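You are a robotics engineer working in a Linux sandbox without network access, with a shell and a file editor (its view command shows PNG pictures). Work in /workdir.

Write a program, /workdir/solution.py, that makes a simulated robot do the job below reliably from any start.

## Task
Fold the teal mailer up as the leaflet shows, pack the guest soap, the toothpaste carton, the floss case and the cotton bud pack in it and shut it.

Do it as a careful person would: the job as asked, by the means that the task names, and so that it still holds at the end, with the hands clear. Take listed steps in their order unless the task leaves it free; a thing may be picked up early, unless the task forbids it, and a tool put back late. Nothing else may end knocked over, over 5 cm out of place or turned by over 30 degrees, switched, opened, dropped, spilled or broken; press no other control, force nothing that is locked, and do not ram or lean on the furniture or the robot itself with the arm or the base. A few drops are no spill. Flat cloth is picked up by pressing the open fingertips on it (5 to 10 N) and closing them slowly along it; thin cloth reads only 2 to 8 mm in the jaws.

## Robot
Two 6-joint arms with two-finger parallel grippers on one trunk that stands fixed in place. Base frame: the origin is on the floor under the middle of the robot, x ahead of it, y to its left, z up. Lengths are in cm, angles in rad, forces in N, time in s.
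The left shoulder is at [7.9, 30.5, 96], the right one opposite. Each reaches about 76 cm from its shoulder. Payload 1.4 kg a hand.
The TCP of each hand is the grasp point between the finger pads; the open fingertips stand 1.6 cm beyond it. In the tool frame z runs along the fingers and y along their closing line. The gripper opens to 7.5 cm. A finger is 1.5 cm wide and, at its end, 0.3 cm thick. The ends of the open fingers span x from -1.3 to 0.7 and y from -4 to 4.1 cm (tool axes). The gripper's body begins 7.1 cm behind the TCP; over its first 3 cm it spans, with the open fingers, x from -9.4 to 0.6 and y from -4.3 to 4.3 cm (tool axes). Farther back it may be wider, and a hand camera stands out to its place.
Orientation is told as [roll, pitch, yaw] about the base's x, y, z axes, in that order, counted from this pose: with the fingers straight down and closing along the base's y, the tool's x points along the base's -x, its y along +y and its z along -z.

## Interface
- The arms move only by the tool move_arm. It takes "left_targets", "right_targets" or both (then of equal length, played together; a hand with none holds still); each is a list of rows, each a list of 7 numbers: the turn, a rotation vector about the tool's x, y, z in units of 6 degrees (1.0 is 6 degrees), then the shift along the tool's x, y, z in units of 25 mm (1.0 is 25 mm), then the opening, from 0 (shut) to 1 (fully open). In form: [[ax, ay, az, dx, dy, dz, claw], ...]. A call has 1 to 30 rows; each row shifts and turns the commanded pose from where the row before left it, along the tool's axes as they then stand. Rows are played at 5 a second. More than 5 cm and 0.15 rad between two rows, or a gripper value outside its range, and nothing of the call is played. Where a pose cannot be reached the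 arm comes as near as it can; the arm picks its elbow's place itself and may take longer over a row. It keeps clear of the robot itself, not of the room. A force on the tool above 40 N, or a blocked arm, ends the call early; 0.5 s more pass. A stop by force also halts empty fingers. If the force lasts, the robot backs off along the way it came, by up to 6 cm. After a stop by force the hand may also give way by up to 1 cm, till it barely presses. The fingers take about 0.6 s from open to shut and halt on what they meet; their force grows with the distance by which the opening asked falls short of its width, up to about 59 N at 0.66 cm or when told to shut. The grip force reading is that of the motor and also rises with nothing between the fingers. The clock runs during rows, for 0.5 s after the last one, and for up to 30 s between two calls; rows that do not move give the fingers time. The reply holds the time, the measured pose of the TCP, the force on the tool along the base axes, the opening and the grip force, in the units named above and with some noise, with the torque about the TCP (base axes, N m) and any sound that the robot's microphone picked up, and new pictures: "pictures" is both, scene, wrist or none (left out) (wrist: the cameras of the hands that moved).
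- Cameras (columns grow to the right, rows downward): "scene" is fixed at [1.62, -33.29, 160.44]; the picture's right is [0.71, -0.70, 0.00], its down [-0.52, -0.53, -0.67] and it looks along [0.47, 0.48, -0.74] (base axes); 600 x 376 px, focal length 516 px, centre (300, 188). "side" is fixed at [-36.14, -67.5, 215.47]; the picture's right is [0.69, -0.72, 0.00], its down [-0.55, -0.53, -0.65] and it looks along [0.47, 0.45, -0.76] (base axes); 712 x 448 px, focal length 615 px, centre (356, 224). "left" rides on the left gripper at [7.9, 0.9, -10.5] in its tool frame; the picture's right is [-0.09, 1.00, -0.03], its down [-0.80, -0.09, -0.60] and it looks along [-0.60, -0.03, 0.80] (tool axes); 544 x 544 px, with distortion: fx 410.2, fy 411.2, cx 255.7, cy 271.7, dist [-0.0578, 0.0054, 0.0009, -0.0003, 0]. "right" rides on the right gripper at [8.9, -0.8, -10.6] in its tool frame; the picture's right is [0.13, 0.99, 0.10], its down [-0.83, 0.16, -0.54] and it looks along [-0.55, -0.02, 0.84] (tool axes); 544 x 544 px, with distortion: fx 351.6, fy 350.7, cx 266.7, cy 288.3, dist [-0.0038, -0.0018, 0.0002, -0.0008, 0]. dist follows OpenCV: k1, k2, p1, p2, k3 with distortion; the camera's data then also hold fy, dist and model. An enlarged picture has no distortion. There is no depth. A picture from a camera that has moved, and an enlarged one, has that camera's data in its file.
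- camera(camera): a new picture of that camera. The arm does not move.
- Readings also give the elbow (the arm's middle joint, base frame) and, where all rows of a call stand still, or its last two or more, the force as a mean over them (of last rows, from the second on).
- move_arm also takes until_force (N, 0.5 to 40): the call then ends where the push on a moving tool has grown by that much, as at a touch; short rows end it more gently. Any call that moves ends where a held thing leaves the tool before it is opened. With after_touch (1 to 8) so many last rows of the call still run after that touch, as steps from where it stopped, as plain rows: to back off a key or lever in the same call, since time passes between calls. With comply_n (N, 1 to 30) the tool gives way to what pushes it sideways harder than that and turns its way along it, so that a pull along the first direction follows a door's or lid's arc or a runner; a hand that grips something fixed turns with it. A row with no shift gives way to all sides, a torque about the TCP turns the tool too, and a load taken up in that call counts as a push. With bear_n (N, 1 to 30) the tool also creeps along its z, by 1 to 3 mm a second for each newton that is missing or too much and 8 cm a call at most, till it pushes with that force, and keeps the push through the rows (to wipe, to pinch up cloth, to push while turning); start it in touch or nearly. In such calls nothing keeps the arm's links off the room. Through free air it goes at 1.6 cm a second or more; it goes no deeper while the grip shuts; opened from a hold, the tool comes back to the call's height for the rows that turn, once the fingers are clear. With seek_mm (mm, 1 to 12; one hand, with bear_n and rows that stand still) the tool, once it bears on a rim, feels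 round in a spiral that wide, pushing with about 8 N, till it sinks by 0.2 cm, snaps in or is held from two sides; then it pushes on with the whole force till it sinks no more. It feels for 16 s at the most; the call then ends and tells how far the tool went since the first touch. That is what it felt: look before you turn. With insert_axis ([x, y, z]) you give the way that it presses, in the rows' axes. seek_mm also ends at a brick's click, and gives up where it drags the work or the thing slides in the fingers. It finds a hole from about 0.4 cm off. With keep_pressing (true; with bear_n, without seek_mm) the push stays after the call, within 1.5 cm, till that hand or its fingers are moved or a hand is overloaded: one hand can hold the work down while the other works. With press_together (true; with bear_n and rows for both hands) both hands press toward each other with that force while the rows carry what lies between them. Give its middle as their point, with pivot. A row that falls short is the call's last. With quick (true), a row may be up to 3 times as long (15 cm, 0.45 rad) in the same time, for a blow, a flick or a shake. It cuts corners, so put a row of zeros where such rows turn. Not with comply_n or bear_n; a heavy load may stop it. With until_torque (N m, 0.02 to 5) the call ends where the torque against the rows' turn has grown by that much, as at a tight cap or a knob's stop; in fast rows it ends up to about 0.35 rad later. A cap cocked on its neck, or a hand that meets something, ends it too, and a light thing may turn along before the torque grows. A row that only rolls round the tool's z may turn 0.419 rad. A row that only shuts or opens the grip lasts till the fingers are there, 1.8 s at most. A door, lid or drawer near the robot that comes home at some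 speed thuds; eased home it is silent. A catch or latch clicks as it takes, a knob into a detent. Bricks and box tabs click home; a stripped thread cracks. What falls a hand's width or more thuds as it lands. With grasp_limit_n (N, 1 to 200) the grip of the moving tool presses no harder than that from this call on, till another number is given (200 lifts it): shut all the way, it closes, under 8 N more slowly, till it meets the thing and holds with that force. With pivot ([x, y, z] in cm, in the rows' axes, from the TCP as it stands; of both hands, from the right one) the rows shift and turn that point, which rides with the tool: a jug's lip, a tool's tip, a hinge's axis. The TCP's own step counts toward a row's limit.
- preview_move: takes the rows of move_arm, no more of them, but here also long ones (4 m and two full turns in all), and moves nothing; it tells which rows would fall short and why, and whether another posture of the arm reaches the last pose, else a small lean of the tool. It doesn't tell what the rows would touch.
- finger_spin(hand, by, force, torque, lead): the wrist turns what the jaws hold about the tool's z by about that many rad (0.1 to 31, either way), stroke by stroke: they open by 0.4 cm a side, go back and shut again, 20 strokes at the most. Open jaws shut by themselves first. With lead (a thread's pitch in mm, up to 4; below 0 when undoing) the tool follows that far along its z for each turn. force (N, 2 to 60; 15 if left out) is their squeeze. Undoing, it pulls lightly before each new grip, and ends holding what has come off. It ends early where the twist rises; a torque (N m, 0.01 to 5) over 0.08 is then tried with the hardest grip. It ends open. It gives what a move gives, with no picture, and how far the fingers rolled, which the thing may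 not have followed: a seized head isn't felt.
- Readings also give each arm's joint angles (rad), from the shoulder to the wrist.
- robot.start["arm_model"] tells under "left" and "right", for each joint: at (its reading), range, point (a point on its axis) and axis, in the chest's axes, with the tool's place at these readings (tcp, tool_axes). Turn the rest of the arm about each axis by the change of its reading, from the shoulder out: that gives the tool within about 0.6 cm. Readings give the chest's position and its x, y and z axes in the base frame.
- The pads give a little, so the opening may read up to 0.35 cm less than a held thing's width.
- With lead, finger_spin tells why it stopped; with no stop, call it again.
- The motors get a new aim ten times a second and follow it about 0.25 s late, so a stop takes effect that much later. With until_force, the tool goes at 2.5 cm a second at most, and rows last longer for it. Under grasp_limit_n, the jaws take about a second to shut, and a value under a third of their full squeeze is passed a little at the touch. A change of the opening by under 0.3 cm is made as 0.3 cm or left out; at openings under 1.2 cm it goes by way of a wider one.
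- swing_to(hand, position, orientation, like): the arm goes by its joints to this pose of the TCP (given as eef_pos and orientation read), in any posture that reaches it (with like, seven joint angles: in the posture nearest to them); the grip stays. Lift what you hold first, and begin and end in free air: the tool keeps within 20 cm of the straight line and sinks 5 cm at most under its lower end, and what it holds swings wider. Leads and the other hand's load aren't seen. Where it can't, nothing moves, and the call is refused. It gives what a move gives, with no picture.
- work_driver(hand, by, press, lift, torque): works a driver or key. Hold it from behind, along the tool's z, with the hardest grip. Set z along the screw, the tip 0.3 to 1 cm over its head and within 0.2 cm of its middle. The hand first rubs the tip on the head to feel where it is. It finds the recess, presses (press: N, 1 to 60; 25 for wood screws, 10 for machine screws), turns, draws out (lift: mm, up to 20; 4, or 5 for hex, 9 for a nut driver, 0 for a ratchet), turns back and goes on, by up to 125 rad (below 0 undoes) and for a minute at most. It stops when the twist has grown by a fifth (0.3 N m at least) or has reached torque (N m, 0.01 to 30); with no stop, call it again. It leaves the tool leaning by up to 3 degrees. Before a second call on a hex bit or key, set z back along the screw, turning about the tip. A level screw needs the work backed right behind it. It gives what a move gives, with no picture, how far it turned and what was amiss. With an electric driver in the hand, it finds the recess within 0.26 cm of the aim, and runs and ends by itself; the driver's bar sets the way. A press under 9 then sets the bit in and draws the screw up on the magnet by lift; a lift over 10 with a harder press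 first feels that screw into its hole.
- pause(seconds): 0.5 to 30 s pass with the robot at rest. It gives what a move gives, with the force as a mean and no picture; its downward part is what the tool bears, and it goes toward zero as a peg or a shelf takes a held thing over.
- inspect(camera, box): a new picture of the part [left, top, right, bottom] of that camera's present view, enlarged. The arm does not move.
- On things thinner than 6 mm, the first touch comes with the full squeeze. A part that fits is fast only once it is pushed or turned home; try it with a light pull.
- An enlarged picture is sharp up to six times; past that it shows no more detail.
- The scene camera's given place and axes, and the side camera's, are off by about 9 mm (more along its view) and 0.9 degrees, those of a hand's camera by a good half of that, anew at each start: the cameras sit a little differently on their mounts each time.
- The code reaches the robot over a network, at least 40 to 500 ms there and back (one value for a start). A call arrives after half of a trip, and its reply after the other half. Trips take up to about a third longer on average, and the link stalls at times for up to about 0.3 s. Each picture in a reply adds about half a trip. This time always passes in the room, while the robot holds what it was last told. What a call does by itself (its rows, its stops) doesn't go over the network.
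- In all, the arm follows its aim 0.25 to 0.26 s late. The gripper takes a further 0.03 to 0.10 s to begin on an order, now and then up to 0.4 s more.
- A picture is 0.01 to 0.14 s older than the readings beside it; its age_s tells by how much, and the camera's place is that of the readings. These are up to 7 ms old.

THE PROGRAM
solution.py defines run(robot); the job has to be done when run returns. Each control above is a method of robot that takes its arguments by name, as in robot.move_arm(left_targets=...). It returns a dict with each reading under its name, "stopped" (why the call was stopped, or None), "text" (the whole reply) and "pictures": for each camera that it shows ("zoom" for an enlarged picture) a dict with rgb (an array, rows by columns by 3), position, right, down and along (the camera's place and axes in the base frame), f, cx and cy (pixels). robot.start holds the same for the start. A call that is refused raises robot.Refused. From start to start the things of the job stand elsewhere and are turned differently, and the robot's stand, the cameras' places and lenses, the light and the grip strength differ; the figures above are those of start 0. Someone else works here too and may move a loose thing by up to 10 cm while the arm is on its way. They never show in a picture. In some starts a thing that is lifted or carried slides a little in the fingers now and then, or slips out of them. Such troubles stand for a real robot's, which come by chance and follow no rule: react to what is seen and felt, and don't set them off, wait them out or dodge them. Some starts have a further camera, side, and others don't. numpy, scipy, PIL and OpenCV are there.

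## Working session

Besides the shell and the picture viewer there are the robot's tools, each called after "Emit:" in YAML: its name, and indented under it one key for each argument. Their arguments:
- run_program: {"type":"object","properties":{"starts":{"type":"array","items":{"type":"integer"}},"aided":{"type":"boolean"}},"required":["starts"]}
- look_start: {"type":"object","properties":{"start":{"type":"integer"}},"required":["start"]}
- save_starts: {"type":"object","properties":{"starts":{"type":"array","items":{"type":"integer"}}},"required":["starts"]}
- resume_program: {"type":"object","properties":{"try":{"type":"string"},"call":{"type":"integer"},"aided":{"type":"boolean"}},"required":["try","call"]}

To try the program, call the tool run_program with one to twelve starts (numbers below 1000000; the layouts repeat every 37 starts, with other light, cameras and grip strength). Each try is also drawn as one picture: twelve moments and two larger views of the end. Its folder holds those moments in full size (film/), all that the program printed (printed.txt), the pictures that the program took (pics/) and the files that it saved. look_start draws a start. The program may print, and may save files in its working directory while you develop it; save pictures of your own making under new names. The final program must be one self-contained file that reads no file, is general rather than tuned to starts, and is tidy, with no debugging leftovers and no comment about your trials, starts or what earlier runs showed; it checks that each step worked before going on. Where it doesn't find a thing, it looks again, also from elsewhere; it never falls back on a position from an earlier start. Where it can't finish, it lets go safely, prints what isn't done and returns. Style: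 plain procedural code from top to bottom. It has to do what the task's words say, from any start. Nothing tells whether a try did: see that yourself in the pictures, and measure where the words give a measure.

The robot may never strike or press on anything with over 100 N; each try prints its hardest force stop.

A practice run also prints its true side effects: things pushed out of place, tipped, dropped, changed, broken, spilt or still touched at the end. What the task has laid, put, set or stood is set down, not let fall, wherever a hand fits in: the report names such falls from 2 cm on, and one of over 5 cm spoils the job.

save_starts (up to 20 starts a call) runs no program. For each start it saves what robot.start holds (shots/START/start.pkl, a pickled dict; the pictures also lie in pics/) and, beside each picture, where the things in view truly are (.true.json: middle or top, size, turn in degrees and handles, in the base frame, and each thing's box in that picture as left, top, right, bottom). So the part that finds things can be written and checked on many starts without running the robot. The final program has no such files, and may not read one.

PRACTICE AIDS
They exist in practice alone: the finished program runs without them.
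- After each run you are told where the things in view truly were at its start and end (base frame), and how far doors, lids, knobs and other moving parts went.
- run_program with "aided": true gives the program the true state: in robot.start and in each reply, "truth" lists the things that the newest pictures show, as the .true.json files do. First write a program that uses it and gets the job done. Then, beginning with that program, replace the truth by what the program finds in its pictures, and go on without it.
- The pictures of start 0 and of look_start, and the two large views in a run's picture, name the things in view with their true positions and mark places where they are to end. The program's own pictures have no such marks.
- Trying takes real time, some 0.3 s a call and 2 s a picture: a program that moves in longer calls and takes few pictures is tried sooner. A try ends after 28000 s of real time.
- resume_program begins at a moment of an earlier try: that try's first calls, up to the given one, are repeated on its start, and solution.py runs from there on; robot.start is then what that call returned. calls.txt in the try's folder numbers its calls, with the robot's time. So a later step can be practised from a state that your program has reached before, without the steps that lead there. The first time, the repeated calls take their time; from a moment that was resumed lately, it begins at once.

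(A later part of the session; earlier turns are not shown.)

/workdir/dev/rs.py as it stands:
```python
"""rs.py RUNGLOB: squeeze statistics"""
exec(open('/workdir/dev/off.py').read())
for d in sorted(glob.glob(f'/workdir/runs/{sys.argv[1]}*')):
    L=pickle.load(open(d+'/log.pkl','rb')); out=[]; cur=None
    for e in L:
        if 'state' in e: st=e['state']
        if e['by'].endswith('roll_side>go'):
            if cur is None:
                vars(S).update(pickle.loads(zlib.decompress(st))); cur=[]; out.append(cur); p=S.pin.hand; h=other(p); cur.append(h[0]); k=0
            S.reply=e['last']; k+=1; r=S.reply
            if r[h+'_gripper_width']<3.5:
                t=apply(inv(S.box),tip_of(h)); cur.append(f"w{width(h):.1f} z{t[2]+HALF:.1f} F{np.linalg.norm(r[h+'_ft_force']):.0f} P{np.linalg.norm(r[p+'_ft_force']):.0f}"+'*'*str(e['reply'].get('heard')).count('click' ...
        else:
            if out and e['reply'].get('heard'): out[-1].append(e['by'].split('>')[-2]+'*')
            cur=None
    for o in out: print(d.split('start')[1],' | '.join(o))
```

Emit:
run_program:
  starts: [2,3,5,6,8,9,10,13,15,17,18,19]
  aided: true

```text
start 2: the program ran to its end; ended at 1481 s after 716 calls; force stops 0; side effects: none; picture: runs/077_start2/film.png
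truly, at the start (base frame, cm): teal mailer middle [44.3, 0.1, 73.8], turned -86.0 degrees; guest soap middle [57.4, 19.9, 74.6], turned 105.0 degrees; teal mailer inside top [44.7, 0.2, 73.9], turned -86.0 degrees; toothpaste carton middle [43.6, 29.6, 74.6], turned 152.0 degrees; floss case middle [37.9, -30.4, 74.5], turned 31.0 degrees; cotton bud pack middle [35.0, -24.1, 74.5], turned -172.0 degrees; teal mailer left front ear middle [34.6, 12.1, 73.8], turned to -0.0 degrees (shut 90.0, open 0.0); teal mailer front wall middle [35.4, -0.5, 73.8], turned to 0.0 degrees (shut 90.0, open 0.0); teal mailer right front ear middle [36.3, -13.0, 73.8], turned to -0.0 degrees (shut 90.0, open 0.0); teal mailer left outer wall middle [43.3, 13.5, 73.8], turned to -0.0 degrees (shut 90.0, open 0.0); teal mailer left wall top middle [43.1, 16.9, 73.8], turned to 0.0 degrees (shut 90.0, open 0.0); teal mailer left inner wall middle [42.9, 20.2, 73.8], turned to 0.0 degrees (shut 90.0, open 0.0); teal mailer right outer wall middle [45.2, -13.2, 73.8], turned to -0.0 degrees (shut 90.0, open 0.0); teal mailer right wall top middle [45.4, -16.6, 73.8], turned to 0.0 degrees (shut 90.0, open 0.0); teal mailer right inner wall middle [45.6, -19.9, 73.8], turned to 0.0 degrees (shut 90.0, open 0.0); teal mailer left back ear middle [52.2, 13.3, 73.8], turned to 0.0 degrees (shut 90.0, open 0.0)
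truly, at the end (base frame, cm): teal mailer middle [41.1, 0.0, 73.8], turned -89.0 degrees; guest soap middle [43.7, 4.2, 74.9], turned 92.0 degrees; teal mailer inside top [41.5, 0.1, 73.9], turned -89.0 degrees; toothpaste carton middle [39.0, 2.6, 74.9], turned 94.0 degrees; floss case middle [39.8, -5.0, 74.8], turned 93.0 degrees; cotton bud pack middle [44.8, -3.7, 74.8], turned -89.0 degrees
truly, parts that move: teal mailer left front ear turns from 90 (shut) to 0 (open) degrees: -0 at the start, -25 to 171.9 on the way, 89.6 at the end; teal mailer front wall turns from 90 (shut) to 0 (open) degrees: 0 at the start, 0 to 145.3 on the way, 89.3 at the end; teal mailer right front ear turns from 90 (shut) to 0 (open) degrees: -0 at the start, -25 to 169.3 on the way, 89.5 at the end; teal mailer left outer wall turns from 90 (shut) to 0 (open) degrees: -0 at the start, -0 to 90.4 on the way, 89.6 at the end; teal mailer left wall top turns from 90 (shut) to 0 (open) degrees: 0 at the start, -0.1 to 98.6 on the way, 91.1 at the end; teal mailer left inner wall turns from 90 (shut) to 0 (open) degrees: 0 at the start, 0 to 108.6 on the way, 88.3 at the end; teal mailer right outer wall turns from 90 (shut) to 0 (open) degrees: -0 at the start, -0.1 to 90.4 on the way, 89.6 at the end; teal mailer right wall top turns from 90 (shut) to 0 (open) degrees: 0 at the start, 0 to 98.7 on the way, 91.2 at the end
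The mailer is folded, packed and shut.
calls 716 pics 191 real 1966 retries []

start 3: the program ran to its end; ended at 907 s after 315 calls; force stops 1, the hardest at 40 N; side effects: none; picture: runs/077_start3/film.png
truly, at the start (base frame, cm): teal mailer middle [39.7, -1.1, 73.2], turned -119.0 degrees; guest soap middle [22.7, 35.7, 74.0], turned 25.0 degrees; teal mailer inside top [40.0, -1.3, 73.3], turned -119.0 degrees; toothpaste carton middle [40.9, -28.2, 74.0], turned 98.0 degrees; floss case middle [23.9, -25.5, 73.9], turned 95.0 degrees; cotton bud pack middle [46.6, 29.8, 73.9], turned -55.0 degrees; teal mailer right outer wall middle [33.2, -12.8, 73.2], turned to -0.0 degrees (shut 90.0, open 0.0); teal mailer right front ear middle [25.8, -7.9, 73.2], turned to -0.0 degrees (shut 90.0, open 0.0); teal mailer right wall top middle [31.5, -15.8, 73.2], turned to 0.0 degrees (shut 90.0, open 0.0); teal mailer right inner wall middle [29.9, -18.7, 73.2], turned to 0.0 degrees (shut 90.0, open 0.0); teal mailer right back ear middle [41.3, -16.4, 73.2], turned to 0.0 degrees (shut 90.0, open 0.0); teal mailer front wall middle [31.9, 3.2, 73.2], turned to 0.0 degrees (shut 90.0, open 0.0); teal mailer back wall middle [47.5, -5.5, 73.2], turned to -0.0 degrees (shut 90.0, open 0.0); teal mailer left front ear middle [38.1, 14.2, 73.2], turned to -0.0 degrees (shut 90.0, open 0.0); teal mailer right lid wing middle [49.7, -19.8, 73.2], turned to 0.0 degrees (shut 90.0, open 0.0); teal mailer lid middle [55.2, -9.7, 73.2], turned to -0.0 degrees (shut 90.0, open 0.0)
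truly, at the end (base frame, cm): teal mailer middle [35.8, 6.3, 73.2], turned -175.0 degrees; guest soap middle [38.3, 40.7, 74.0], turned 1.0 degrees; teal mailer inside top [35.9, 5.9, 73.3], turned -175.0 degrees; toothpaste carton middle [52.5, -40.3, 74.0], turned 180.0 degrees; floss case middle [40.6, -40.3, 73.9], turned 0.0 degrees; cotton bud pack middle [52.5, 40.5, 73.9], turned 0.0 degrees; teal mailer right front ear middle [22.4, 13.9, 73.2], turned to 0.0 degrees (shut 90.0, open 0.0); teal mailer right lid wing middle [26.1, -12.5, 73.2], turned to 0.0 degrees (shut 90.0, open 0.0)
truly, parts that move: teal mailer right outer wall turns from 90 (shut) to 0 (open) degrees: -0 at the start, -0 to -0 on the way, 0 at the end; teal mailer right front ear turns from 90 (shut) to 0 (open) degrees: -0 at the start, -0 to -0 on the way, 0 at the end; teal mailer right wall top turns from 90 (shut) to 0 (open) degrees: 0 at the start, 0 to 0 on the way, 0 at the end; teal mailer right inner wall turns from 90 (shut) to 0 (open) degrees: 0 at the start, 0 to 0 on the way, 0 at the end; teal mailer right back ear turns from 90 (shut) to 0 (open) degrees: 0 at the start, 0 to 0 on the way, 0 at the end; teal mailer front wall turns from 90 (shut) to 0 (open) degrees: 0 at the start, 0 to 0 on the way, 0 at the end; teal mailer back wall turns from 90 (shut) to 0 (open) degrees: -0 at the start, -0 to -0 on the way, -0 at the end; teal mailer left front ear turns from 90 (shut) to 0 (open) degrees: -0 at the start, -0 to -0 on the way, 0 at the end
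Not finished: could not lay the flat mailer straight: a move was cut short: stopped in row 2 (right hand): the force on the tool passed its limit at 40 N (the readings are from after the stop); the commanded pose is now the measured one. The steps after that are not done either.
calls 315 pics 91 real 735 retries ['set the guest soap aside']

start 5: the program ran to its end; ended at 1384 s after 713 calls; force stops 0; side effects: none; picture: runs/077_start5/film.png
truly, at the start (base frame, cm): teal mailer middle [47.9, 13.7, 73.8], turned -173.0 degrees; guest soap middle [43.8, 33.0, 74.6], turned -107.0 degrees; teal mailer inside top [48.0, 13.3, 73.9], turned -173.0 degrees; toothpaste carton middle [36.7, 49.1, 74.6], turned -56.0 degrees; floss case middle [31.4, -7.9, 74.5], turned 111.0 degrees; cotton bud pack middle [65.1, -17.0, 74.5], turned 30.0 degrees; teal mailer right front ear middle [34.3, 20.9, 73.8], turned to -0.0 degrees (shut 90.0, open 0.0); teal mailer right outer wall middle [34.6, 12.0, 73.8], turned to -0.0 degrees (shut 90.0, open 0.0); teal mailer right wall top middle [31.3, 11.6, 73.8], turned to -0.0 degrees (shut 90.0, open 0.0); teal mailer right inner wall middle [28.0, 11.2, 73.8], turned to 0.0 degrees (shut 90.0, open 0.0); teal mailer front wall middle [46.8, 22.6, 73.8], turned to 0.0 degrees (shut 90.0, open 0.0); teal mailer right back ear middle [36.5, 3.4, 73.8], turned to 0.0 degrees (shut 90.0, open 0.0); teal mailer right lid wing middle [38.8, -5.4, 73.8], turned to 0.0 degrees (shut 90.0, open 0.0); teal mailer back wall middle [49.1, 4.8, 73.8], turned to -0.0 degrees (shut 90.0, open 0.0); teal mailer lid middle [50.2, -3.9, 73.8], turned to -0.0 degrees (shut 90.0, open 0.0); teal mailer left front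 ear middle [59.3, 24.0, 73.8], turned to -0.0 degrees (shut 90.0, open 0.0)
truly, at the end (base frame, cm): teal mailer middle [40.5, -0.4, 73.8], turned -90.0 degrees; teal mailer inside top [40.9, -0.4, 73.9], turned -90.0 degrees; toothpaste carton middle [38.9, 2.4, 74.9], turned -90.0 degrees; floss case middle [38.3, -5.4, 74.8], turned 180.0 degrees; cotton bud pack middle [43.9, -4.3, 74.8], turned 90.0 degrees
truly, parts that move: teal mailer right front ear turns from 90 (shut) to 0 (open) degrees: -0 at the start, -33.3 to 166.3 on the way, 89.5 at the end; teal mailer right outer wall turns from 90 (shut) to 0 (open) degrees: -0 at the start, -0.3 to 90.4 on the way, 89.5 at the end; teal mailer right wall top turns from 90 (shut) to 0 (open) degrees: -0 at the start, -0 to 98.7 on the way, 89.6 at the end; teal mailer right inner wall turns from 90 (shut) to 0 (open) degrees: 0 at the start, 0 to 106.1 on the way, 89.7 at the end; teal mailer front wall turns from 90 (shut) to 0 (open) degrees: 0 at the start, 0 to 148.1 on the way, 89.3 at the end; teal mailer right back ear turns from 90 (shut) to 0 (open) degrees: 0 at the start, -45.2 to 172 on the way, 89.5 at the end; teal mailer right lid wing turns from 90 (shut) to 0 (open) degrees: 0 at the start, 0 to 172 on the way, 92.9 at the end; teal mailer back wall turns from 90 (shut) to 0 (open) degrees: -0 at the start, -0 to 151 on the way, 91 at the end
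The mailer is folded, packed and shut.
calls 713 pics 188 real 1866 retries ['pack the floss case']

start 6: the program ran to its end; ended at 543 s after 285 calls; force stops 0; side effects: none; picture: runs/077_start6/film.png
truly, at the start (base frame, cm): teal mailer middle [44.5, 4.7, 73.3], turned -155.0 degrees; guest soap middle [64.9, -36.7, 74.2], turned 57.0 degrees; teal mailer inside top [44.7, 4.3, 73.5], turned -155.0 degrees; toothpaste carton middle [60.5, 33.5, 74.2], turned -46.0 degrees; floss case middle [32.0, 24.9, 74.0], turned -123.0 degrees; cotton bud pack middle [34.7, -20.1, 74.1], turned 63.0 degrees; teal mailer front wall middle [40.8, 12.8, 73.3], turned to 0.0 degrees (shut 90.0, open 0.0); teal mailer right front ear middle [29.4, 7.4, 73.3], turned to -0.0 degrees (shut 90.0, open 0.0); teal mailer right back ear middle [36.8, -8.6, 73.3], turned to 0.0 degrees (shut 90.0, open 0.0); teal mailer right inner wall middle [26.3, -3.8, 73.3], turned to -0.0 degrees (shut 90.0, open 0.0); teal mailer right wall top middle [29.3, -2.4, 73.3], turned to -0.0 degrees (shut 90.0, open 0.0); teal mailer right lid wing middle [41.6, -16.3, 73.3], turned to 0.0 degrees (shut 90.0, open 0.0); teal mailer right outer wall middle [32.4, -0.9, 73.3], turned to -0.0 degrees (shut 90.0, open 0.0); teal mailer left front ear middle [52.3, 18.0, 73.3], turned to -0.0 degrees (shut 90.0, open 0.0); teal mailer back wall middle [48.3, -3.4, 73.3], turned to -0.0 degrees (shut 90.0, open 0.0); teal mailer left outer wall middle [56.7, 10.4, 73.3], turned to -0.0 degrees (shut 90.0, open 0.0)
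truly, at the end (base frame, cm): teal mailer middle [44.5, 4.7, 73.3], turned -155.0 degrees; guest soap middle [65.2, -36.3, 74.2], turned 63.0 degrees; teal mailer inside top [44.7, 4.3, 73.5], turned -155.0 degrees; toothpaste carton middle [56.2, 40.3, 74.2], turned -1.0 degrees; floss case middle [42.3, 40.5, 74.0], turned -89.0 degrees; cotton bud pack middle [42.0, -40.6, 74.1], turned 0.0 degrees
truly, parts that move: teal mailer front wall turns from 90 (shut) to 0 (open) degrees: 0 at the start, 0 to 0 on the way, 0 at the end; teal mailer right front ear turns from 90 (shut) to 0 (open) degrees: -0 at the start, -0 to -0 on the way, -0 at the end; teal mailer right back ear turns from 90 (shut) to 0 (open) degrees: 0 at the start, 0 to 0 on the way, 0 at the end; teal mailer right inner wall turns from 90 (shut) to 0 (open) degrees: -0 at the start, -0 to -0 on the way, -0 at the end; teal mailer right wall top turns from 90 (shut) to 0 (open) degrees: -0 at the start, -0 to -0 on the way, -0 at the end; teal mailer right lid wing turns from 90 (shut) to 0 (open) degrees: 0 at the start, 0 to 0 on the way, 0 at the end; teal mailer right outer wall turns from 90 (shut) to 0 (open) degrees: -0 at the start, -0 to -0 on the way, -0 at the end; teal mailer left front ear turns from 90 (shut) to 0 (open) degrees: -0 at the start, -0 to -0 on the way, -0 at the end
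Not finished: could not set the guest soap aside: the right hand cannot reach [ 55.  -41.6  79.5]. The steps after that are not done either.
calls 285 pics 66 real 455 retries ['set the guest soap aside', 'set the guest soap aside', 'set the guest soap aside', 'set the guest soap aside', 'set the guest soap aside', 'set the guest soap aside', 'set the guest soap aside', 'set the guest soap aside']

start 8: the program ran to its end; ended at 625 s after 253 calls; force stops 0; side effects: none; picture: runs/077_start8/film.png
truly, at the start (base frame, cm): teal mailer middle [49.4, 14.0, 74.4], turned 142.0 degrees; guest soap middle [40.9, -20.2, 75.3], turned -59.0 degrees; teal mailer inside top [49.2, 13.7, 74.6], turned 142.0 degrees; toothpaste carton middle [36.3, 43.4, 75.3], turned -149.0 degrees; floss case middle [45.3, 42.0, 75.1], turned -38.0 degrees; cotton bud pack middle [48.6, -14.8, 75.2], turned -143.0 degrees; teal mailer right inner wall middle [33.7, 26.5, 74.4], turned to 0.0 degrees (shut 90.0, open 0.0); teal mailer right wall top middle [36.3, 24.4, 74.4], turned to 0.0 degrees (shut 90.0, open 0.0); teal mailer right front ear middle [45.0, 28.7, 74.4], turned to -0.0 degrees (shut 90.0, open 0.0); teal mailer right outer wall middle [38.9, 22.3, 74.4], turned to -0.0 degrees (shut 90.0, open 0.0); teal mailer tuck flap middle [33.2, -6.5, 74.4], turned to -0.0 degrees (shut 90.0, open 0.0); teal mailer right lid wing middle [29.4, 7.1, 74.4], turned to 0.0 degrees (shut 90.0, open 0.0); teal mailer lid middle [38.4, 0.1, 74.4], turned to -0.0 degrees (shut 90.0, open 0.0); teal mailer right back ear middle [34.1, 14.9, 74.4], turned to 0.0 degrees (shut 90.0, open 0.0); teal mailer back wall middle [43.9, 7.0, 74.4], turned to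 -0.0 degrees (shut 90.0, open 0.0); teal mailer front wall middle [55.0, 21.0, 74.4], turned to 0.0 degrees (shut 90.0, open 0.0)
truly, at the end (base frame, cm): teal mailer middle [43.4, 8.9, 74.4], turned 180.0 degrees; guest soap middle [43.0, -40.4, 75.3], turned -1.0 degrees; teal mailer inside top [43.4, 8.5, 74.6], turned 180.0 degrees; toothpaste carton middle [36.3, 43.4, 75.3], turned -149.0 degrees; floss case middle [45.3, 42.0, 75.1], turned -38.0 degrees; cotton bud pack middle [57.0, -40.3, 75.2], turned 180.0 degrees; teal mailer right front ear middle [30.8, 17.8, 74.4], turned to 0.0 degrees (shut 90.0, open 0.0)
truly, parts that move: teal mailer right inner wall turns from 90 (shut) to 0 (open) degrees: 0 at the start, 0 to 0 on the way, 0 at the end; teal mailer right wall top turns from 90 (shut) to 0 (open) degrees: 0 at the start, 0 to 0 on the way, 0 at the end; teal mailer right front ear turns from 90 (shut) to 0 (open) degrees: -0 at the start, -0 to -0 on the way, 0 at the end; teal mailer right outer wall turns from 90 (shut) to 0 (open) degrees: -0 at the start, -0 to -0 on the way, 0 at the end; teal mailer tuck flap turns from 90 (shut) to 0 (open) degrees: -0 at the start, -0 to -0 on the way, 0 at the end; teal mailer right lid wing turns from 90 (shut) to 0 (open) degrees: 0 at the start, 0 to 0 on the way, 0 at the end; teal mailer lid turns from 90 (shut) to 0 (open) degrees: -0 at the start, -0 to -0 on the way, 0 at the end; teal mailer right back ear turns from 90 (shut) to 0 (open) degrees: 0 at the start, 0 to 0 on the way, 0 at the end
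Not finished: could not lay the flat mailer straight: it does not come right. The steps after that are not done either.
calls 253 pics 84 real 515 retries []

start 9: the program ran to its end; ended at 1684 s after 769 calls; force stops 0; side effects: none; picture: runs/077_start9/film.png
truly, at the start (base frame, cm): teal mailer middle [53.1, 9.4, 73.9], turned 48.0 degrees; guest soap middle [69.4, -10.3, 74.7], turned -122.0 degrees; teal mailer inside top [52.8, 9.7, 74.0], turned 48.0 degrees; toothpaste carton middle [67.1, 38.7, 74.7], turned 122.0 degrees; floss case middle [52.6, 40.7, 74.6], turned -77.0 degrees; cotton bud pack middle [39.8, -18.3, 74.6], turned -139.0 degrees; teal mailer left inner wall middle [39.8, -5.6, 73.9], turned to 0.0 degrees (shut 90.0, open 0.0); teal mailer left wall top middle [42.0, -3.1, 73.9], turned to 0.0 degrees (shut 90.0, open 0.0); teal mailer left back ear middle [38.1, 5.8, 73.9], turned to 0.0 degrees (shut 90.0, open 0.0); teal mailer left outer wall middle [44.2, -0.6, 73.9], turned to -0.0 degrees (shut 90.0, open 0.0); teal mailer left lid wing middle [32.2, 12.7, 73.9], turned to 0.0 degrees (shut 90.0, open 0.0); teal mailer left front ear middle [51.3, -5.9, 73.9], turned to -0.0 degrees (shut 90.0, open 0.0); teal mailer back wall middle [46.4, 15.4, 73.9], turned to -0.0 degrees (shut 90.0, open 0.0); teal mailer lid middle [39.8, 21.2, 73.9], turned to -0.0 degrees (shut 90.0, open 0.0); teal mailer tuck flap middle [33.5, 26.8, 73.9], turned to -0.0 degrees (shut 90.0, open 0.0); teal mailer front wall middle [59.8, 3.5, 73.9], turned to 0.0 degrees (shut 90.0, open 0.0)
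truly, at the end (base frame, cm): teal mailer middle [40.6, -0.3, 73.9], turned -90.0 degrees; guest soap middle [43.0, 3.9, 75.0], turned -89.0 degrees; teal mailer inside top [41.0, -0.3, 74.0], turned -90.0 degrees; toothpaste carton middle [38.5, 2.5, 75.0], turned 91.0 degrees; floss case middle [39.9, -5.6, 74.9], turned -179.0 degrees; cotton bud pack middle [44.0, -3.7, 74.9], turned -89.0 degrees
truly, parts that move: teal mailer left inner wall turns from 90 (shut) to 0 (open) degrees: 0 at the start, 0 to 108.4 on the way, 86 at the end; teal mailer left wall top turns from 90 (shut) to 0 (open) degrees: 0 at the start, -0.1 to 98.9 on the way, 93.3 at the end; teal mailer left back ear turns from 90 (shut) to 0 (open) degrees: 0 at the start, -32.3 to 171.9 on the way, 89.5 at the end; teal mailer left outer wall turns from 90 (shut) to 0 (open) degrees: -0 at the start, -1.2 to 90.4 on the way, 89.6 at the end; teal mailer left lid wing turns from 90 (shut) to 0 (open) degrees: 0 at the start, 0 to 172 on the way, 94.1 at the end; teal mailer left front ear turns from 90 (shut) to 0 (open) degrees: -0 at the start, -25.1 to 171.9 on the way, 89.6 at the end; teal mailer back wall turns from 90 (shut) to 0 (open) degrees: -0 at the start, -0 to 147.9 on the way, 91 at the end; teal mailer lid turns from 90 (shut) to 0 (open) degrees: -0 at the start, -39.8 to 91.3 on the way, 91.3 at the end
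The mailer is folded, packed and shut.
calls 769 pics 205 real 2078 retries ['set the toothpaste carton aside', 'set the guest soap aside', 'pack the guest soap', 'pack the floss case']

start 10: the program ran to its end; ended at 1268 s after 558 calls; force stops 0; side effects: kit box front is still touched; kit box right side is still touched; kit box right inner is still touched; picture: runs/077_start10/film.png
truly, at the start (base frame, cm): teal mailer middle [46.2, 5.8, 75.0], turned -115.0 degrees; guest soap middle [65.4, 37.4, 75.8], turned 102.0 degrees; teal mailer inside top [46.6, 5.6, 75.1], turned -115.0 degrees; toothpaste carton middle [57.7, -21.8, 75.8], turned 95.0 degrees; floss case middle [70.6, -29.8, 75.7], turned 63.0 degrees; cotton bud pack middle [48.1, 37.0, 75.7], turned -121.0 degrees; teal mailer right inner wall middle [37.6, -12.4, 75.0], turned to 0.0 degrees (shut 90.0, open 0.0); teal mailer left front ear middle [43.6, 20.9, 75.0], turned to -0.0 degrees (shut 90.0, open 0.0); teal mailer right wall top middle [39.1, -9.4, 75.0], turned to 0.0 degrees (shut 90.0, open 0.0)
truly, at the end (base frame, cm): teal mailer middle [18.0, -43.9, 88.7], turned -144.0 degrees; guest soap middle [56.1, 40.2, 75.8], turned 179.0 degrees; teal mailer inside top [18.1, -44.3, 88.4], turned -144.0 degrees; toothpaste carton middle [41.5, -41.3, 75.8], turned 179.0 degrees; floss case middle [55.0, -41.1, 75.7], turned 91.0 degrees; cotton bud pack middle [42.0, 40.2, 75.7], turned 180.0 degrees; teal mailer right outer wall middle [12.0, -51.5, 93.7], turned to 88.6 degrees (shut 90.0, open 0.0); teal mailer right front ear middle [11.9, -49.2, 96.2], turned to 89.4 degrees (shut 90.0, open 0.0); teal mailer right inner wall middle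 [13.9, -51.0, 93.6], turned to 114.3 degrees (shut 90.0, open 0.0); teal mailer right wall top middle [14.3, -53.3, 95.3], turned to 40.7 degrees (shut 90.0, open 0.0); teal mailer right back ear middle [12.6, -53.2, 90.9], turned to 89.4 degrees (shut 90.0, open 0.0); teal mailer front wall middle [19.3, -42.0, 95.0], turned to 88.3 degrees (shut 90.0, open 0.0); teal mailer back wall middle [20.5, -49.3, 85.5], turned to 89.1 degrees (shut 90.0, open 0.0); teal mailer right lid wing middle [17.4, -61.9, 91.6], turned to -0.1 degrees (shut 90.0, open 0.0); teal mailer lid middle [26.1, -55.4, 87.8], turned to -24.5 degrees (shut 90.0, open 0.0); teal mailer left inner wall middle [27.2, -40.3, 87.0], turned to 85.6 degrees (shut 90.0, open 0.0)
truly, parts that move: teal mailer right inner wall turns from 90 (shut) to 0 (open) degrees: 0 at the start, 0 to 137.7 on the way, 114.3 at the end; teal mailer left front ear turns from 90 (shut) to 0 (open) degrees: -0 at the start, -28.2 to 171.9 on the way, 89.5 at the end; teal mailer right wall top turns from 90 (shut) to 0 (open) degrees: 0 at the start, 0 to 60.3 on the way, 40.7 at the end; teal mailer front wall turns from 90 (shut) to 0 (open) degrees: 0 at the start, 0 to 147 on the way, 88.3 at the end; teal mailer right front ear turns from 90 (shut) to 0 (open) degrees: -0 at the start, -28.2 to 172 on the way, 89.4 at the end; teal mailer left outer wall turns from 90 (shut) to 0 (open) degrees: -0 at the start, -0 to 90.4 on the way, 89.5 at the end; teal mailer right outer wall turns from 90 (shut) to 0 (open) degrees: -0 at the start, -0.4 to 90.5 on the way, 88.6 at the end; teal mailer left wall top turns from 90 (shut) to 0 (open) degrees: 0 at the start, 0 to 98.8 on the way, 93.7 at the end
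Not finished: the mailer is not seen as it should be. The steps after that are not done either.
calls 558 pics 137 real 1647 retries ['set the guest soap aside']

start 13: the program ran to its end; ended at 1088 s after 428 calls; force stops 0; side effects: none; picture: runs/077_start13/film.png
truly, at the start (base frame, cm): teal mailer middle [38.6, -5.8, 73.5], turned -102.0 degrees; guest soap middle [58.6, 24.4, 74.3], turned 3.0 degrees; teal mailer inside top [39.0, -5.9, 73.6], turned -102.0 degrees; toothpaste carton middle [52.8, -42.7, 74.3], turned 146.0 degrees; floss case middle [55.1, -30.3, 74.2], turned 95.0 degrees; cotton bud pack middle [34.8, 28.8, 74.2], turned 159.0 degrees; teal mailer left front ear middle [32.6, 8.4, 73.5], turned to -0.0 degrees (shut 90.0, open 0.0); teal mailer front wall middle [29.9, -4.0, 73.5], turned to 0.0 degrees (shut 90.0, open 0.0); teal mailer left outer wall middle [41.4, 7.3, 73.5], turned to -0.0 degrees (shut 90.0, open 0.0); teal mailer left wall top middle [42.1, 10.6, 73.5], turned to 0.0 degrees (shut 90.0, open 0.0); teal mailer left inner wall middle [42.7, 13.9, 73.5], turned to 0.0 degrees (shut 90.0, open 0.0); teal mailer right inner wall middle [34.4, -25.5, 73.5], turned to 0.0 degrees (shut 90.0, open 0.0); teal mailer left back ear middle [49.8, 4.7, 73.5], turned to 0.0 degrees (shut 90.0, open 0.0); teal mailer right front ear middle [27.4, -16.3, 73.5], turned to -0.0 degrees (shut 90.0, open 0.0); teal mailer back wall middle [47.4, -7.6, 73.5], turned to -0.0 degrees (shut 90.0, open 0.0); teal mailer right wall top middle [35.1, -22.2, 73.5], turned to 0.0 degrees (shut 90.0, open 0.0)
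truly, at the end (base frame, cm): teal mailer middle [42.1, 0.5, 73.5], turned -86.0 degrees; guest soap middle [56.0, 40.3, 74.3], turned 0.0 degrees; teal mailer inside top [42.5, 0.5, 73.6], turned -86.0 degrees; toothpaste carton middle [52.8, -42.7, 74.3], turned 146.0 degrees; floss case middle [40.2, -40.7, 74.2], turned 93.0 degrees; cotton bud pack middle [41.9, 40.3, 74.2], turned 180.0 degrees; teal mailer left inner wall middle [40.7, 20.6, 73.5], turned to 0.0 degrees (shut 90.0, open 0.0)
truly, parts that move: teal mailer left front ear turns from 90 (shut) to 0 (open) degrees: -0 at the start, -68.5 to -0 on the way, -38.9 at the end; teal mailer front wall turns from 90 (shut) to 0 (open) degrees: 0 at the start, 0 to 158 on the way, 83 at the end; teal mailer left outer wall turns from 90 (shut) to 0 (open) degrees: -0 at the start, -0 to -0 on the way, 0 at the end; teal mailer left wall top turns from 90 (shut) to 0 (open) degrees: 0 at the start, 0 to 0 on the way, -0 at the end; teal mailer left inner wall turns from 90 (shut) to 0 (open) degrees: 0 at the start, 0 to 0 on the way, 0 at the end; teal mailer right inner wall turns from 90 (shut) to 0 (open) degrees: 0 at the start, 0 to 0 on the way, -0 at the end; teal mailer left back ear turns from 90 (shut) to 0 (open) degrees: 0 at the start, -11.5 to 172 on the way, 94.1 at the end; teal mailer right front ear turns from 90 (shut) to 0 (open) degrees: -0 at the start, -68.5 to 172 on the way, 87.3 at the end
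Not finished: could not fold the left front ear: it does not come right. The steps after that are not done either.
calls 428 pics 112 real 1295 retries ['set the cotton bud pack aside', 'fold the left front ear', 'fold the left front ear', 'fold the left front ear']

start 15: the program ran to its end; ended at 1101 s after 510 calls; force stops 0; side effects: kit box on the floor; picture: runs/077_start15/film.png
truly, at the start (base frame, cm): teal mailer middle [43.2, 2.8, 73.5], turned -106.0 degrees; guest soap middle [46.4, -27.1, 74.3], turned 170.0 degrees; teal mailer inside top [43.6, 2.7, 73.6], turned -106.0 degrees; toothpaste carton middle [44.7, 46.1, 74.3], turned 146.0 degrees; floss case middle [58.5, -31.3, 74.2], turned 87.0 degrees; cotton bud pack middle [33.3, 28.2, 74.2], turned -55.0 degrees; teal mailer left front ear middle [38.1, 17.4, 73.5], turned to -0.0 degrees (shut 90.0, open 0.0); teal mailer right inner wall middle [37.7, -16.5, 73.5], turned to 0.0 degrees (shut 90.0, open 0.0); teal mailer right wall top middle [38.6, -13.3, 73.5], turned to 0.0 degrees (shut 90.0, open 0.0); teal mailer right outer wall middle [39.5, -10.0, 73.5], turned to -0.0 degrees (shut 90.0, open 0.0); teal mailer right front ear middle [31.3, -6.9, 73.5], turned to -0.0 degrees (shut 90.0, open 0.0); teal mailer left outer wall middle [46.8, 15.7, 73.5], turned to -0.0 degrees (shut 90.0, open 0.0); teal mailer front wall middle [34.6, 5.3, 73.5], turned to 0.0 degrees (shut 90.0, open 0.0); teal mailer left wall top middle [47.8, 19.0, 73.5], turned to 0.0 degrees (shut 90.0, open 0.0); teal mailer right back ear middle [48.2, -11.7, 73.5], turned to 0.0 degrees (shut 90.0, open 0.0); teal mailer left inner wall middle [48.7, 22.2, 73.5], turned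 to 0.0 degrees (shut 90.0, open 0.0)
truly, at the end (base frame, cm): teal mailer middle [36.2, 21.1, 5.1], turned -53.0 degrees; guest soap middle [40.8, -47.0, 74.3], turned -177.0 degrees; toothpaste carton middle [44.7, 46.1, 74.3], turned 146.0 degrees; floss case middle [53.3, -40.9, 74.2], turned 89.0 degrees; cotton bud pack middle [33.6, 40.2, 74.2], turned 0.0 degrees
truly, parts that move: teal mailer left front ear turns from 90 (shut) to 0 (open) degrees: -0 at the start, -19.8 to 171.9 on the way, 89.6 at the end; teal mailer right inner wall turns from 90 (shut) to 0 (open) degrees: 0 at the start, 0 to 0 on the way, 0 at the end; teal mailer right wall top turns from 90 (shut) to 0 (open) degrees: 0 at the start, 0 to 1.5 on the way, 0.7 at the end; teal mailer right outer wall turns from 90 (shut) to 0 (open) degrees: -0 at the start, -0.1 to 3.7 on the way, 0.5 at the end; teal mailer right front ear turns from 90 (shut) to 0 (open) degrees: -0 at the start, -19.8 to 172 on the way, 87.6 at the end; teal mailer left outer wall turns from 90 (shut) to 0 (open) degrees: -0 at the start, -0 to 91.4 on the way, 50.5 at the end; teal mailer front wall turns from 90 (shut) to 0 (open) degrees: 0 at the start, 0 to 143.4 on the way, 83 at the end; teal mailer left wall top turns from 90 (shut) to 0 (open) degrees: 0 at the start, -0.3 to 70.5 on the way, 37.4 at the end
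Not finished: the mailer is not seen as it should be. The steps after that are not done either.
calls 510 pics 141 real 1439 retries []

start 17: the program ran to its end; ended at 1453 s after 726 calls; force stops 0; side effects: none; picture: runs/077_start17/film.png
truly, at the start (base frame, cm): teal mailer middle [40.9, 0.4, 75.1], turned -95.0 degrees; guest soap middle [57.0, -22.8, 75.9], turned 168.0 degrees; teal mailer inside top [41.3, 0.3, 75.2], turned -95.0 degrees; toothpaste carton middle [49.2, -33.0, 75.9], turned 66.0 degrees; floss case middle [53.7, 22.1, 75.8], turned 169.0 degrees; cotton bud pack middle [42.5, 32.0, 75.8], turned -46.0 degrees; teal mailer right front ear middle [31.0, -11.4, 75.1], turned to -0.0 degrees (shut 90.0, open 0.0); teal mailer right outer wall middle [39.7, -13.0, 75.1], turned to -0.0 degrees (shut 90.0, open 0.0); teal mailer right wall top middle [39.4, -16.3, 75.1], turned to 0.0 degrees (shut 90.0, open 0.0); teal mailer right inner wall middle [39.1, -19.7, 75.1], turned to 0.0 degrees (shut 90.0, open 0.0); teal mailer front wall middle [32.0, 1.2, 75.1], turned to 0.0 degrees (shut 90.0, open 0.0); teal mailer left front ear middle [33.2, 13.7, 75.1], turned to -0.0 degrees (shut 90.0, open 0.0); teal mailer right back ear middle [48.6, -13.0, 75.1], turned to 0.0 degrees (shut 90.0, open 0.0); teal mailer back wall middle [49.8, -0.4, 75.1], turned to -0.0 degrees (shut 90.0, open 0.0); teal mailer left outer wall middle [42.1, 13.7, 75.1], turned to -0.0 degrees (shut 90.0, open 0.0); teal mailer left wall top middle [42.4, 17.1, 75.1], turned to 0.0 degrees (shut 90.0, open 0.0)
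truly, at the end (base frame, cm): teal mailer middle [41.0, 0.5, 75.1], turned -89.0 degrees; guest soap middle [43.6, 4.9, 76.2], turned -87.0 degrees; teal mailer inside top [41.4, 0.5, 75.2], turned -89.0 degrees; toothpaste carton middle [39.1, 3.3, 76.2], turned 89.0 degrees; floss case middle [38.8, -5.5, 76.1], turned 96.0 degrees; cotton bud pack middle [44.3, -3.3, 76.1], turned -89.0 degrees
truly, parts that move: teal mailer right front ear turns from 90 (shut) to 0 (open) degrees: -0 at the start, -27.9 to 172 on the way, 89.5 at the end; teal mailer right outer wall turns from 90 (shut) to 0 (open) degrees: -0 at the start, -0.4 to 90.4 on the way, 89.5 at the end; teal mailer right wall top turns from 90 (shut) to 0 (open) degrees: 0 at the start, 0 to 98.6 on the way, 90.6 at the end; teal mailer right inner wall turns from 90 (shut) to 0 (open) degrees: 0 at the start, -0.1 to 106.9 on the way, 88.7 at the end; teal mailer front wall turns from 90 (shut) to 0 (open) degrees: 0 at the start, 0 to 146.9 on the way, 89.3 at the end; teal mailer left front ear turns from 90 (shut) to 0 (open) degrees: -0 at the start, -27.9 to 171.2 on the way, 89.6 at the end; teal mailer right back ear turns from 90 (shut) to 0 (open) degrees: 0 at the start, -42.9 to 172 on the way, 89.5 at the end; teal mailer back wall turns from 90 (shut) to 0 (open) degrees: -0 at the start, -0 to 150.4 on the way, 91.1 at the end
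The mailer is folded, packed and shut.
calls 726 pics 197 real 1932 retries ['set the cotton bud pack aside']

start 18: the program ran to its end; ended at 1446 s after 712 calls; force stops 0; side effects: none; picture: runs/077_start18/film.png
truly, at the start (base frame, cm): teal mailer middle [43.5, 0.5, 74.0], turned 145.0 degrees; guest soap middle [24.3, -39.2, 74.9], turned -38.0 degrees; teal mailer inside top [43.3, 0.2, 74.2], turned 145.0 degrees; toothpaste carton middle [40.9, 20.9, 74.9], turned -6.0 degrees; floss case middle [33.1, -50.1, 74.7], turned -22.0 degrees; cotton bud pack middle [54.2, 30.3, 74.8], turned -28.0 degrees; teal mailer right wall top middle [29.8, 10.1, 74.0], turned to 0.0 degrees (shut 90.0, open 0.0); teal mailer right inner wall middle [27.1, 12.1, 74.0], turned to 0.0 degrees (shut 90.0, open 0.0); teal mailer right outer wall middle [32.6, 8.2, 74.0], turned to -0.0 degrees (shut 90.0, open 0.0); teal mailer right front ear middle [38.3, 15.0, 74.0], turned to -0.0 degrees (shut 90.0, open 0.0); teal mailer right back ear middle [28.2, 0.5, 74.0], turned to 0.0 degrees (shut 90.0, open 0.0); teal mailer tuck flap middle [28.5, -20.9, 74.0], turned to -0.0 degrees (shut 90.0, open 0.0); teal mailer lid middle [33.4, -14.0, 74.0], turned to -0.0 degrees (shut 90.0, open 0.0); teal mailer front wall middle [48.7, 7.8, 74.0], turned to 0.0 degrees (shut 90.0, open 0.0); teal mailer right lid wing middle [23.9, -7.5, 74.0], turned to 0.0 degrees (shut 90.0, open 0.0); teal mailer back wall middle [38.4, -6.8, 74.0], turned to -0.0 degrees (shut 90.0, open 0.0)
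truly, at the end (base frame, cm): teal mailer middle [36.6, 7.2, 74.0], turned -70.0 degrees; guest soap middle [38.7, 10.3, 75.2], turned 110.0 degrees; teal mailer inside top [37.0, 7.3, 74.2], turned -70.0 degrees; toothpaste carton middle [35.8, 7.5, 75.2], turned -70.0 degrees; floss case middle [37.7, 0.8, 75.0], turned 110.0 degrees; cotton bud pack middle [41.0, 3.4, 75.1], turned -69.0 degrees; teal mailer left wall top middle [31.7, 20.5, 79.0], turned to 52.4 degrees (shut 90.0, open 0.0); teal mailer left inner wall middle [32.7, 17.8, 80.2], turned to 60.9 degrees (shut 90.0, open 0.0); teal mailer left outer wall middle [32.4, 18.8, 76.4], turned to 49.6 degrees (shut 90.0, open 0.0); teal mailer left front ear middle [29.0, 15.1, 77.7], turned to 89.5 degrees (shut 90.0, open 0.0); teal mailer left lid wing middle [42.4, 21.5, 85.0], turned to -0.5 degrees (shut 90.0, open 0.0); teal mailer left back ear middle [37.0, 18.0, 77.5], turned to 89.2 degrees (shut 90.0, open 0.0)
truly, parts that move: teal mailer right wall top turns from 90 (shut) to 0 (open) degrees: 0 at the start, 0 to 95.5 on the way, 50.9 at the end; teal mailer right inner wall turns from 90 (shut) to 0 (open) degrees: 0 at the start, -0.1 to 109.1 on the way, 62.3 at the end; teal mailer right outer wall turns from 90 (shut) to 0 (open) degrees: -0 at the start, -0.2 to 90.4 on the way, 50.1 at the end; teal mailer right front ear turns from 90 (shut) to 0 (open) degrees: -0 at the start, -26.5 to 168.9 on the way, 89.4 at the end; teal mailer right back ear turns from 90 (shut) to 0 (open) degrees: 0 at the start, -27.9 to 172 on the way, 88.3 at the end; teal mailer tuck flap turns from 90 (shut) to 0 (open) degrees: -0 at the start, -0 to 131.1 on the way, 70.5 at the end; teal mailer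 lid turns from 90 (shut) to 0 (open) degrees: -0 at the start, -39 to 10 on the way, -16 at the end; teal mailer front wall turns from 90 (shut) to 0 (open) degrees: 0 at the start, 0 to 145.8 on the way, 70.3 at the end
Not finished: could not fold the right wing: the mailer is not seen as it should be. The steps after that are not done either.
calls 712 pics 194 real 1927 retries ['pack the cotton bud pack', 'fold the right wing', 'fold the right wing', 'fold the right wing']

start 19: the program ran to its end; ended at 1567 s after 735 calls; force stops 0; side effects: none; picture: runs/077_start19/film.png
truly, at the start (base frame, cm): teal mailer middle [38.4, 15.6, 73.4], turned -96.0 degrees; guest soap middle [41.1, -14.6, 74.3], turned -66.0 degrees; teal mailer inside top [38.8, 15.6, 73.6], turned -96.0 degrees; toothpaste carton middle [51.6, 34.1, 74.3], turned 102.0 degrees; floss case middle [59.8, -8.0, 74.1], turned -79.0 degrees; cotton bud pack middle [54.9, 47.3, 74.2], turned -49.0 degrees; teal mailer right front ear middle [28.3, 4.0, 73.4], turned to -0.0 degrees (shut 90.0, open 0.0); teal mailer right inner wall middle [36.2, -4.4, 73.4], turned to 0.0 degrees (shut 90.0, open 0.0); teal mailer right wall top middle [36.6, -1.1, 73.4], turned to 0.0 degrees (shut 90.0, open 0.0); teal mailer right outer wall middle [37.0, 2.3, 73.4], turned to -0.0 degrees (shut 90.0, open 0.0); teal mailer front wall middle [29.5, 16.6, 73.4], turned to 0.0 degrees (shut 90.0, open 0.0); teal mailer right back ear middle [45.8, 2.1, 73.4], turned to 0.0 degrees (shut 90.0, open 0.0); teal mailer left front ear middle [31.0, 29.1, 73.4], turned to -0.0 degrees (shut 90.0, open 0.0); teal mailer left outer wall middle [39.9, 28.9, 73.4], turned to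 -0.0 degrees (shut 90.0, open 0.0); teal mailer left wall top middle [40.2, 32.3, 73.4], turned to 0.0 degrees (shut 90.0, open 0.0); teal mailer left inner wall middle [40.6, 35.6, 73.4], turned to 0.0 degrees (shut 90.0, open 0.0)
truly, at the end (base frame, cm): teal mailer middle [42.4, 0.4, 73.4], turned -89.0 degrees; guest soap middle [44.8, 4.5, 74.6], turned 92.0 degrees; teal mailer inside top [42.8, 0.4, 73.6], turned -89.0 degrees; toothpaste carton middle [40.2, 2.9, 74.6], turned 92.0 degrees; floss case middle [40.2, -5.0, 74.4], turned 9.0 degrees; cotton bud pack middle [45.9, -3.6, 74.5], turned -88.0 degrees
truly, parts that move: teal mailer right front ear turns from 90 (shut) to 0 (open) degrees: -0 at the start, -22.2 to 172 on the way, 89.5 at the end; teal mailer right inner wall turns from 90 (shut) to 0 (open) degrees: 0 at the start, -0.1 to 105.5 on the way, 85.8 at the end; teal mailer right wall top turns from 90 (shut) to 0 (open) degrees: 0 at the start, -0.4 to 98.8 on the way, 93.5 at the end; teal mailer right outer wall turns from 90 (shut) to 0 (open) degrees: -0 at the start, -0.1 to 90.6 on the way, 89.6 at the end; teal mailer front wall turns from 90 (shut) to 0 (open) degrees: 0 at the start, 0 to 144.3 on the way, 89.4 at the end; teal mailer right back ear turns from 90 (shut) to 0 (open) degrees: 0 at the start, -31.4 to 172 on the way, 89.5 at the end; teal mailer left front ear turns from 90 (shut) to 0 (open) degrees: -0 at the start, -22.2 to 171.9 on the way, 89.6 at the end; teal mailer left outer wall turns from 90 (shut) to 0 (open) degrees: -0 at the start, -0 to 90.5 on the way, 89.6 at the end
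The mailer is folded, packed and shut.
calls 735 pics 200 real 2069 retries ['set the guest soap aside', 'set the guest soap aside', 'fold the right back ear']
```

```bash
cd /workdir && for s in 10 15 18; do echo "#### $s"; sed -n '/lock the left side#1/,$p' runs/077_start$s/log.txt | cut -c1-230 | head -16; done; python3 dev/rs.py 077 | cut -c1-200
```

```text
#### 10
== lock the left side#1: call 442 t=1014.6
   look[450-452] siscle q0.56 at 42.4,0.9,-86 moved 0.1,0.0,-0 err 0.2,0.1,0 back=87/88
   look[460-462] lesisc q0.57 at 42.4,1.0,-86 moved -0.0,0.0,0 err 0.3,0.1,0 front=88/88
   look[479-482] scsile q0.55 at 43.0,-0.1,-86 moved 1.1,0.5,-0 err 0.4,-0.1,0 LfrontE=99/90 Louter=90/90 Lrim=38/76 Linner=136/103
  ~~ 485 click, click
== lift the right side#1: call 487 t=1111.1
   look[491-492] scsi q0.54 at 42.8,-0.1,-86 moved 0.0,-0.2,0 err 0.0,-0.1,0 Lrim=90/94 Linner=90/86
   prise 37
   look[509-511] riscsi q0.52 at 42.7,-0.2,-86 moved 0.1,-0.1,-0 err -0.0,-0.2,0 Rrim=1/5 Rinner=25/20 Lrim=90/94 Linner=90/86
== lock the right side#1: call 511 t=1150.1
  FAILED 533 Failed('the mailer is not seen as it should be') ['roll_side:2026', 'look:2344', 'look:1169']
  !! 536 stopped in row 4 (right hand): the held thing left the tool; the commanded pose is now the measured one []
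#### 15
== lock the left side#1: call 428 t=927.3
   look[436-438] siscle q0.57 at 42.2,0.6,-86 moved 0.1,0.0,-0 err 0.3,-0.1,1 back=85/85 Linner=12
   look[446-448] lescsi q0.57 at 42.3,0.5,-85 moved 0.1,0.0,0 err 0.2,-0.0,1 front=85/86 Linner=12
   look[456-458] siscle q0.56 at 42.5,0.7,-86 moved -0.1,0.3,-0 err 0.4,0.1,1 front=99/86 back=85/85 RfrontE=83/90 Linner=11
   look[466-468] lescsi q0.58 at 42.4,0.5,-86 moved 0.2,-0.2,0 err 0.3,-0.1,1 front=81/81 Linner=12
  FAILED 488 Failed('the mailer is not seen as it should be') ['roll_side:2026', 'look:2344', 'look:1169']
  ~~ 503 thud, thud
#### 18
== lock the left side#1: call 395 t=808.0
   look[403-405] siscle q0.56 at 41.7,0.1,-90 moved 0.1,0.2,-1 err 0.3,-0.0,-0 back=84/85
   look[413-415] lescsi q0.55 at 41.6,0.0,-90 moved 0.1,-0.1,0 err 0.2,-0.0,0 front=87/88 RfrontE=84/88
   look[423-425] siscle q0.55 at 41.7,0.0,-90 moved 0.0,0.2,-0 err 0.2,-0.1,-0 back=84/85 RfrontE=82/88
   look[443-446] silesc q0.53 at 41.9,-1.1,-91 moved 1.1,0.2,-1 err 0.1,-0.1,0 LfrontE=84/90 LbackE=85/90 Louter=90/90 Lrim=77/70 Linner=110/109
== lift the right side#1: call 451 t=910.8
   look[455-456] sisc q0.55 at 42.1,-1.2,-91 moved 0.2,0.2,-0 err 0.3,-0.3,0 lid=-23/-18 Lrim=90/70 Linner=90/109
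   prise 50
   look[472-474] scrisi q0.54 at 42.0,-1.3,-91 moved 0.1,-0.1,-0 err 0.1,-0.4,0 Rrim=0/7 Rinner=26/16 Lrim=90/70 Linner=90/108
== lock the right side#1: call 474 t=944.4
   look[491-494] scrisi q0.51 at 42.3,-0.3,-91 moved -1.1,0.2,0 err 0.2,-0.0,0 RfrontE=81/90 RbackE=99/90 Router=90/90 Rrim=93/70 Rinner=94/109
== pack the guest soap#1: call 499 t=998.1
   look[500-503] riscsi q0.54 at 42.2,-0.3,-91 moved 0.1,-0.0,0 err 0.1,-0.1,0 Rrim=90/70 Rinner=90/109 Lrim=89/70
   sight[505] True soap 42.7,-41.3,-1 err 0.2,-0.6,-1
   look[515-518] riscsi q0.54 at 42.2,-0.4,-91 moved 0.0,-0.0,0 err 0.1,-0.1,0 Rrim=90/70 Rinner=90/109 Lrim=88/70
   sight[519] True soap 45.0,3.2,88 err 0.3,-0.4,-1
10 l | w2.7 z1.8 F6 P16
10 l | w1.7 z1.9 F1 P1 | w0.9 z1.8 F3 P1 | w0.9 z1.9 F3 P0 | w0.9 z1.8 F11 P0 | press_rim*
10 r | w2.9 z1.4 F1 P18
10 r | w1.9 z1.3 F0 P1 | w0.8 z1.2 F1 P2 | w0.9 z1.2 F1 P1 | w0.9 z1.0 F9 P2
15 l | w2.4 z1.7 F2 P17
15 l | w0.9 z1.6 F1 P1 | w0.9 z1.4 F9 P2 | let_go*
17 l | w2.8 z1.6 F4 P15
17 l | w1.6 z1.8 F1 P1 | w0.9 z1.8 F3 P1 | w0.9 z1.8 F3 P1 | w0.9 z1.7 F11 P1 | press_rim*
17 r | w2.7 z1.6 F5 P16
17 r | w1.3 z1.8 F2 P0 | w0.9 z1.7 F4 P1 | w0.9 z1.7 F4 P1 | w0.9 z1.6 F10 P1 | press_rim*
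18 l | w2.7 z1.8 F3 P16
18 l | w1.6 z1.9 F4 P1 | w0.9 z1.9 F3 P1 | w0.9 z2.0 F3 P1 | w0.9 z1.8 F10 P2
18 r | w2.6 z1.9 F3 P14
18 r | w1.3 z1.9 F4 P1 | w0.9 z2.0 F2 P1 | w0.9 z2.0 F2 P0 | w0.9 z1.8 F11 P2
19 l | w2.7 z1.8 F5 P14
19 l | w1.0 z1.9 F3 P1 | w0.9 z1.9 F2 P1 | w0.9 z1.6 F9 P1 | press_rim*
19 r | w2.7 z1.9 F5 P16
19 r | w1.6 z2.0 F2 P1 | w0.9 z2.0 F3 P1 | w0.9 z2.0 F4 P2 | w0.9 z1.8 F8 P1 | press_rim*
2 l | w2.7 z1.9 F6 P15
2 l | w1.7 z2.0 F2 P1 | w0.9 z2.0 F2 P1 | w0.9 z2.0 F4 P1 | w0.9 z1.8 F6 P1 | let_go*
2 r | w2.7 z1.7 F6 P15
2 r | w1.7 z1.8 F7 P1 | w0.9 z1.8 F2 P1 | w0.9 z1.8 F3 P1 | w0.9 z1.6 F8 P1 | press_rim*
5 l | w2.7 z1.5 F5 P16
5 l | w0.9 z1.6 F4 P2 | w0.9 z1.5 F3 P2 | w0.9 z1.4 F9 P1 | press_rim*
5 r | w2.6 z1.9 F6 P18
5 r | w1.8 z2.0 F4 P1 | w0.9 z2.0 F3 P1 | w0.9 z2.0 F3 P2 | w0.9 z1.9 F9 P2 | press_rim*
9 l | w2.7 z1.7 F6 P17
9 l | w1.6 z1.8 F2 P1 | w0.9 z1.8 F4 P1 | w0.9 z1.8 F4 P1 | w0.9 z1.6 F7 P0 | press_rim*
9 r | w2.7 z1.8 F5 P15
9 r | w0.9 z1.9 F2 P2 | w0.9 z1.8 F2 P1 | w0.9 z1.7 F8 P1**
```

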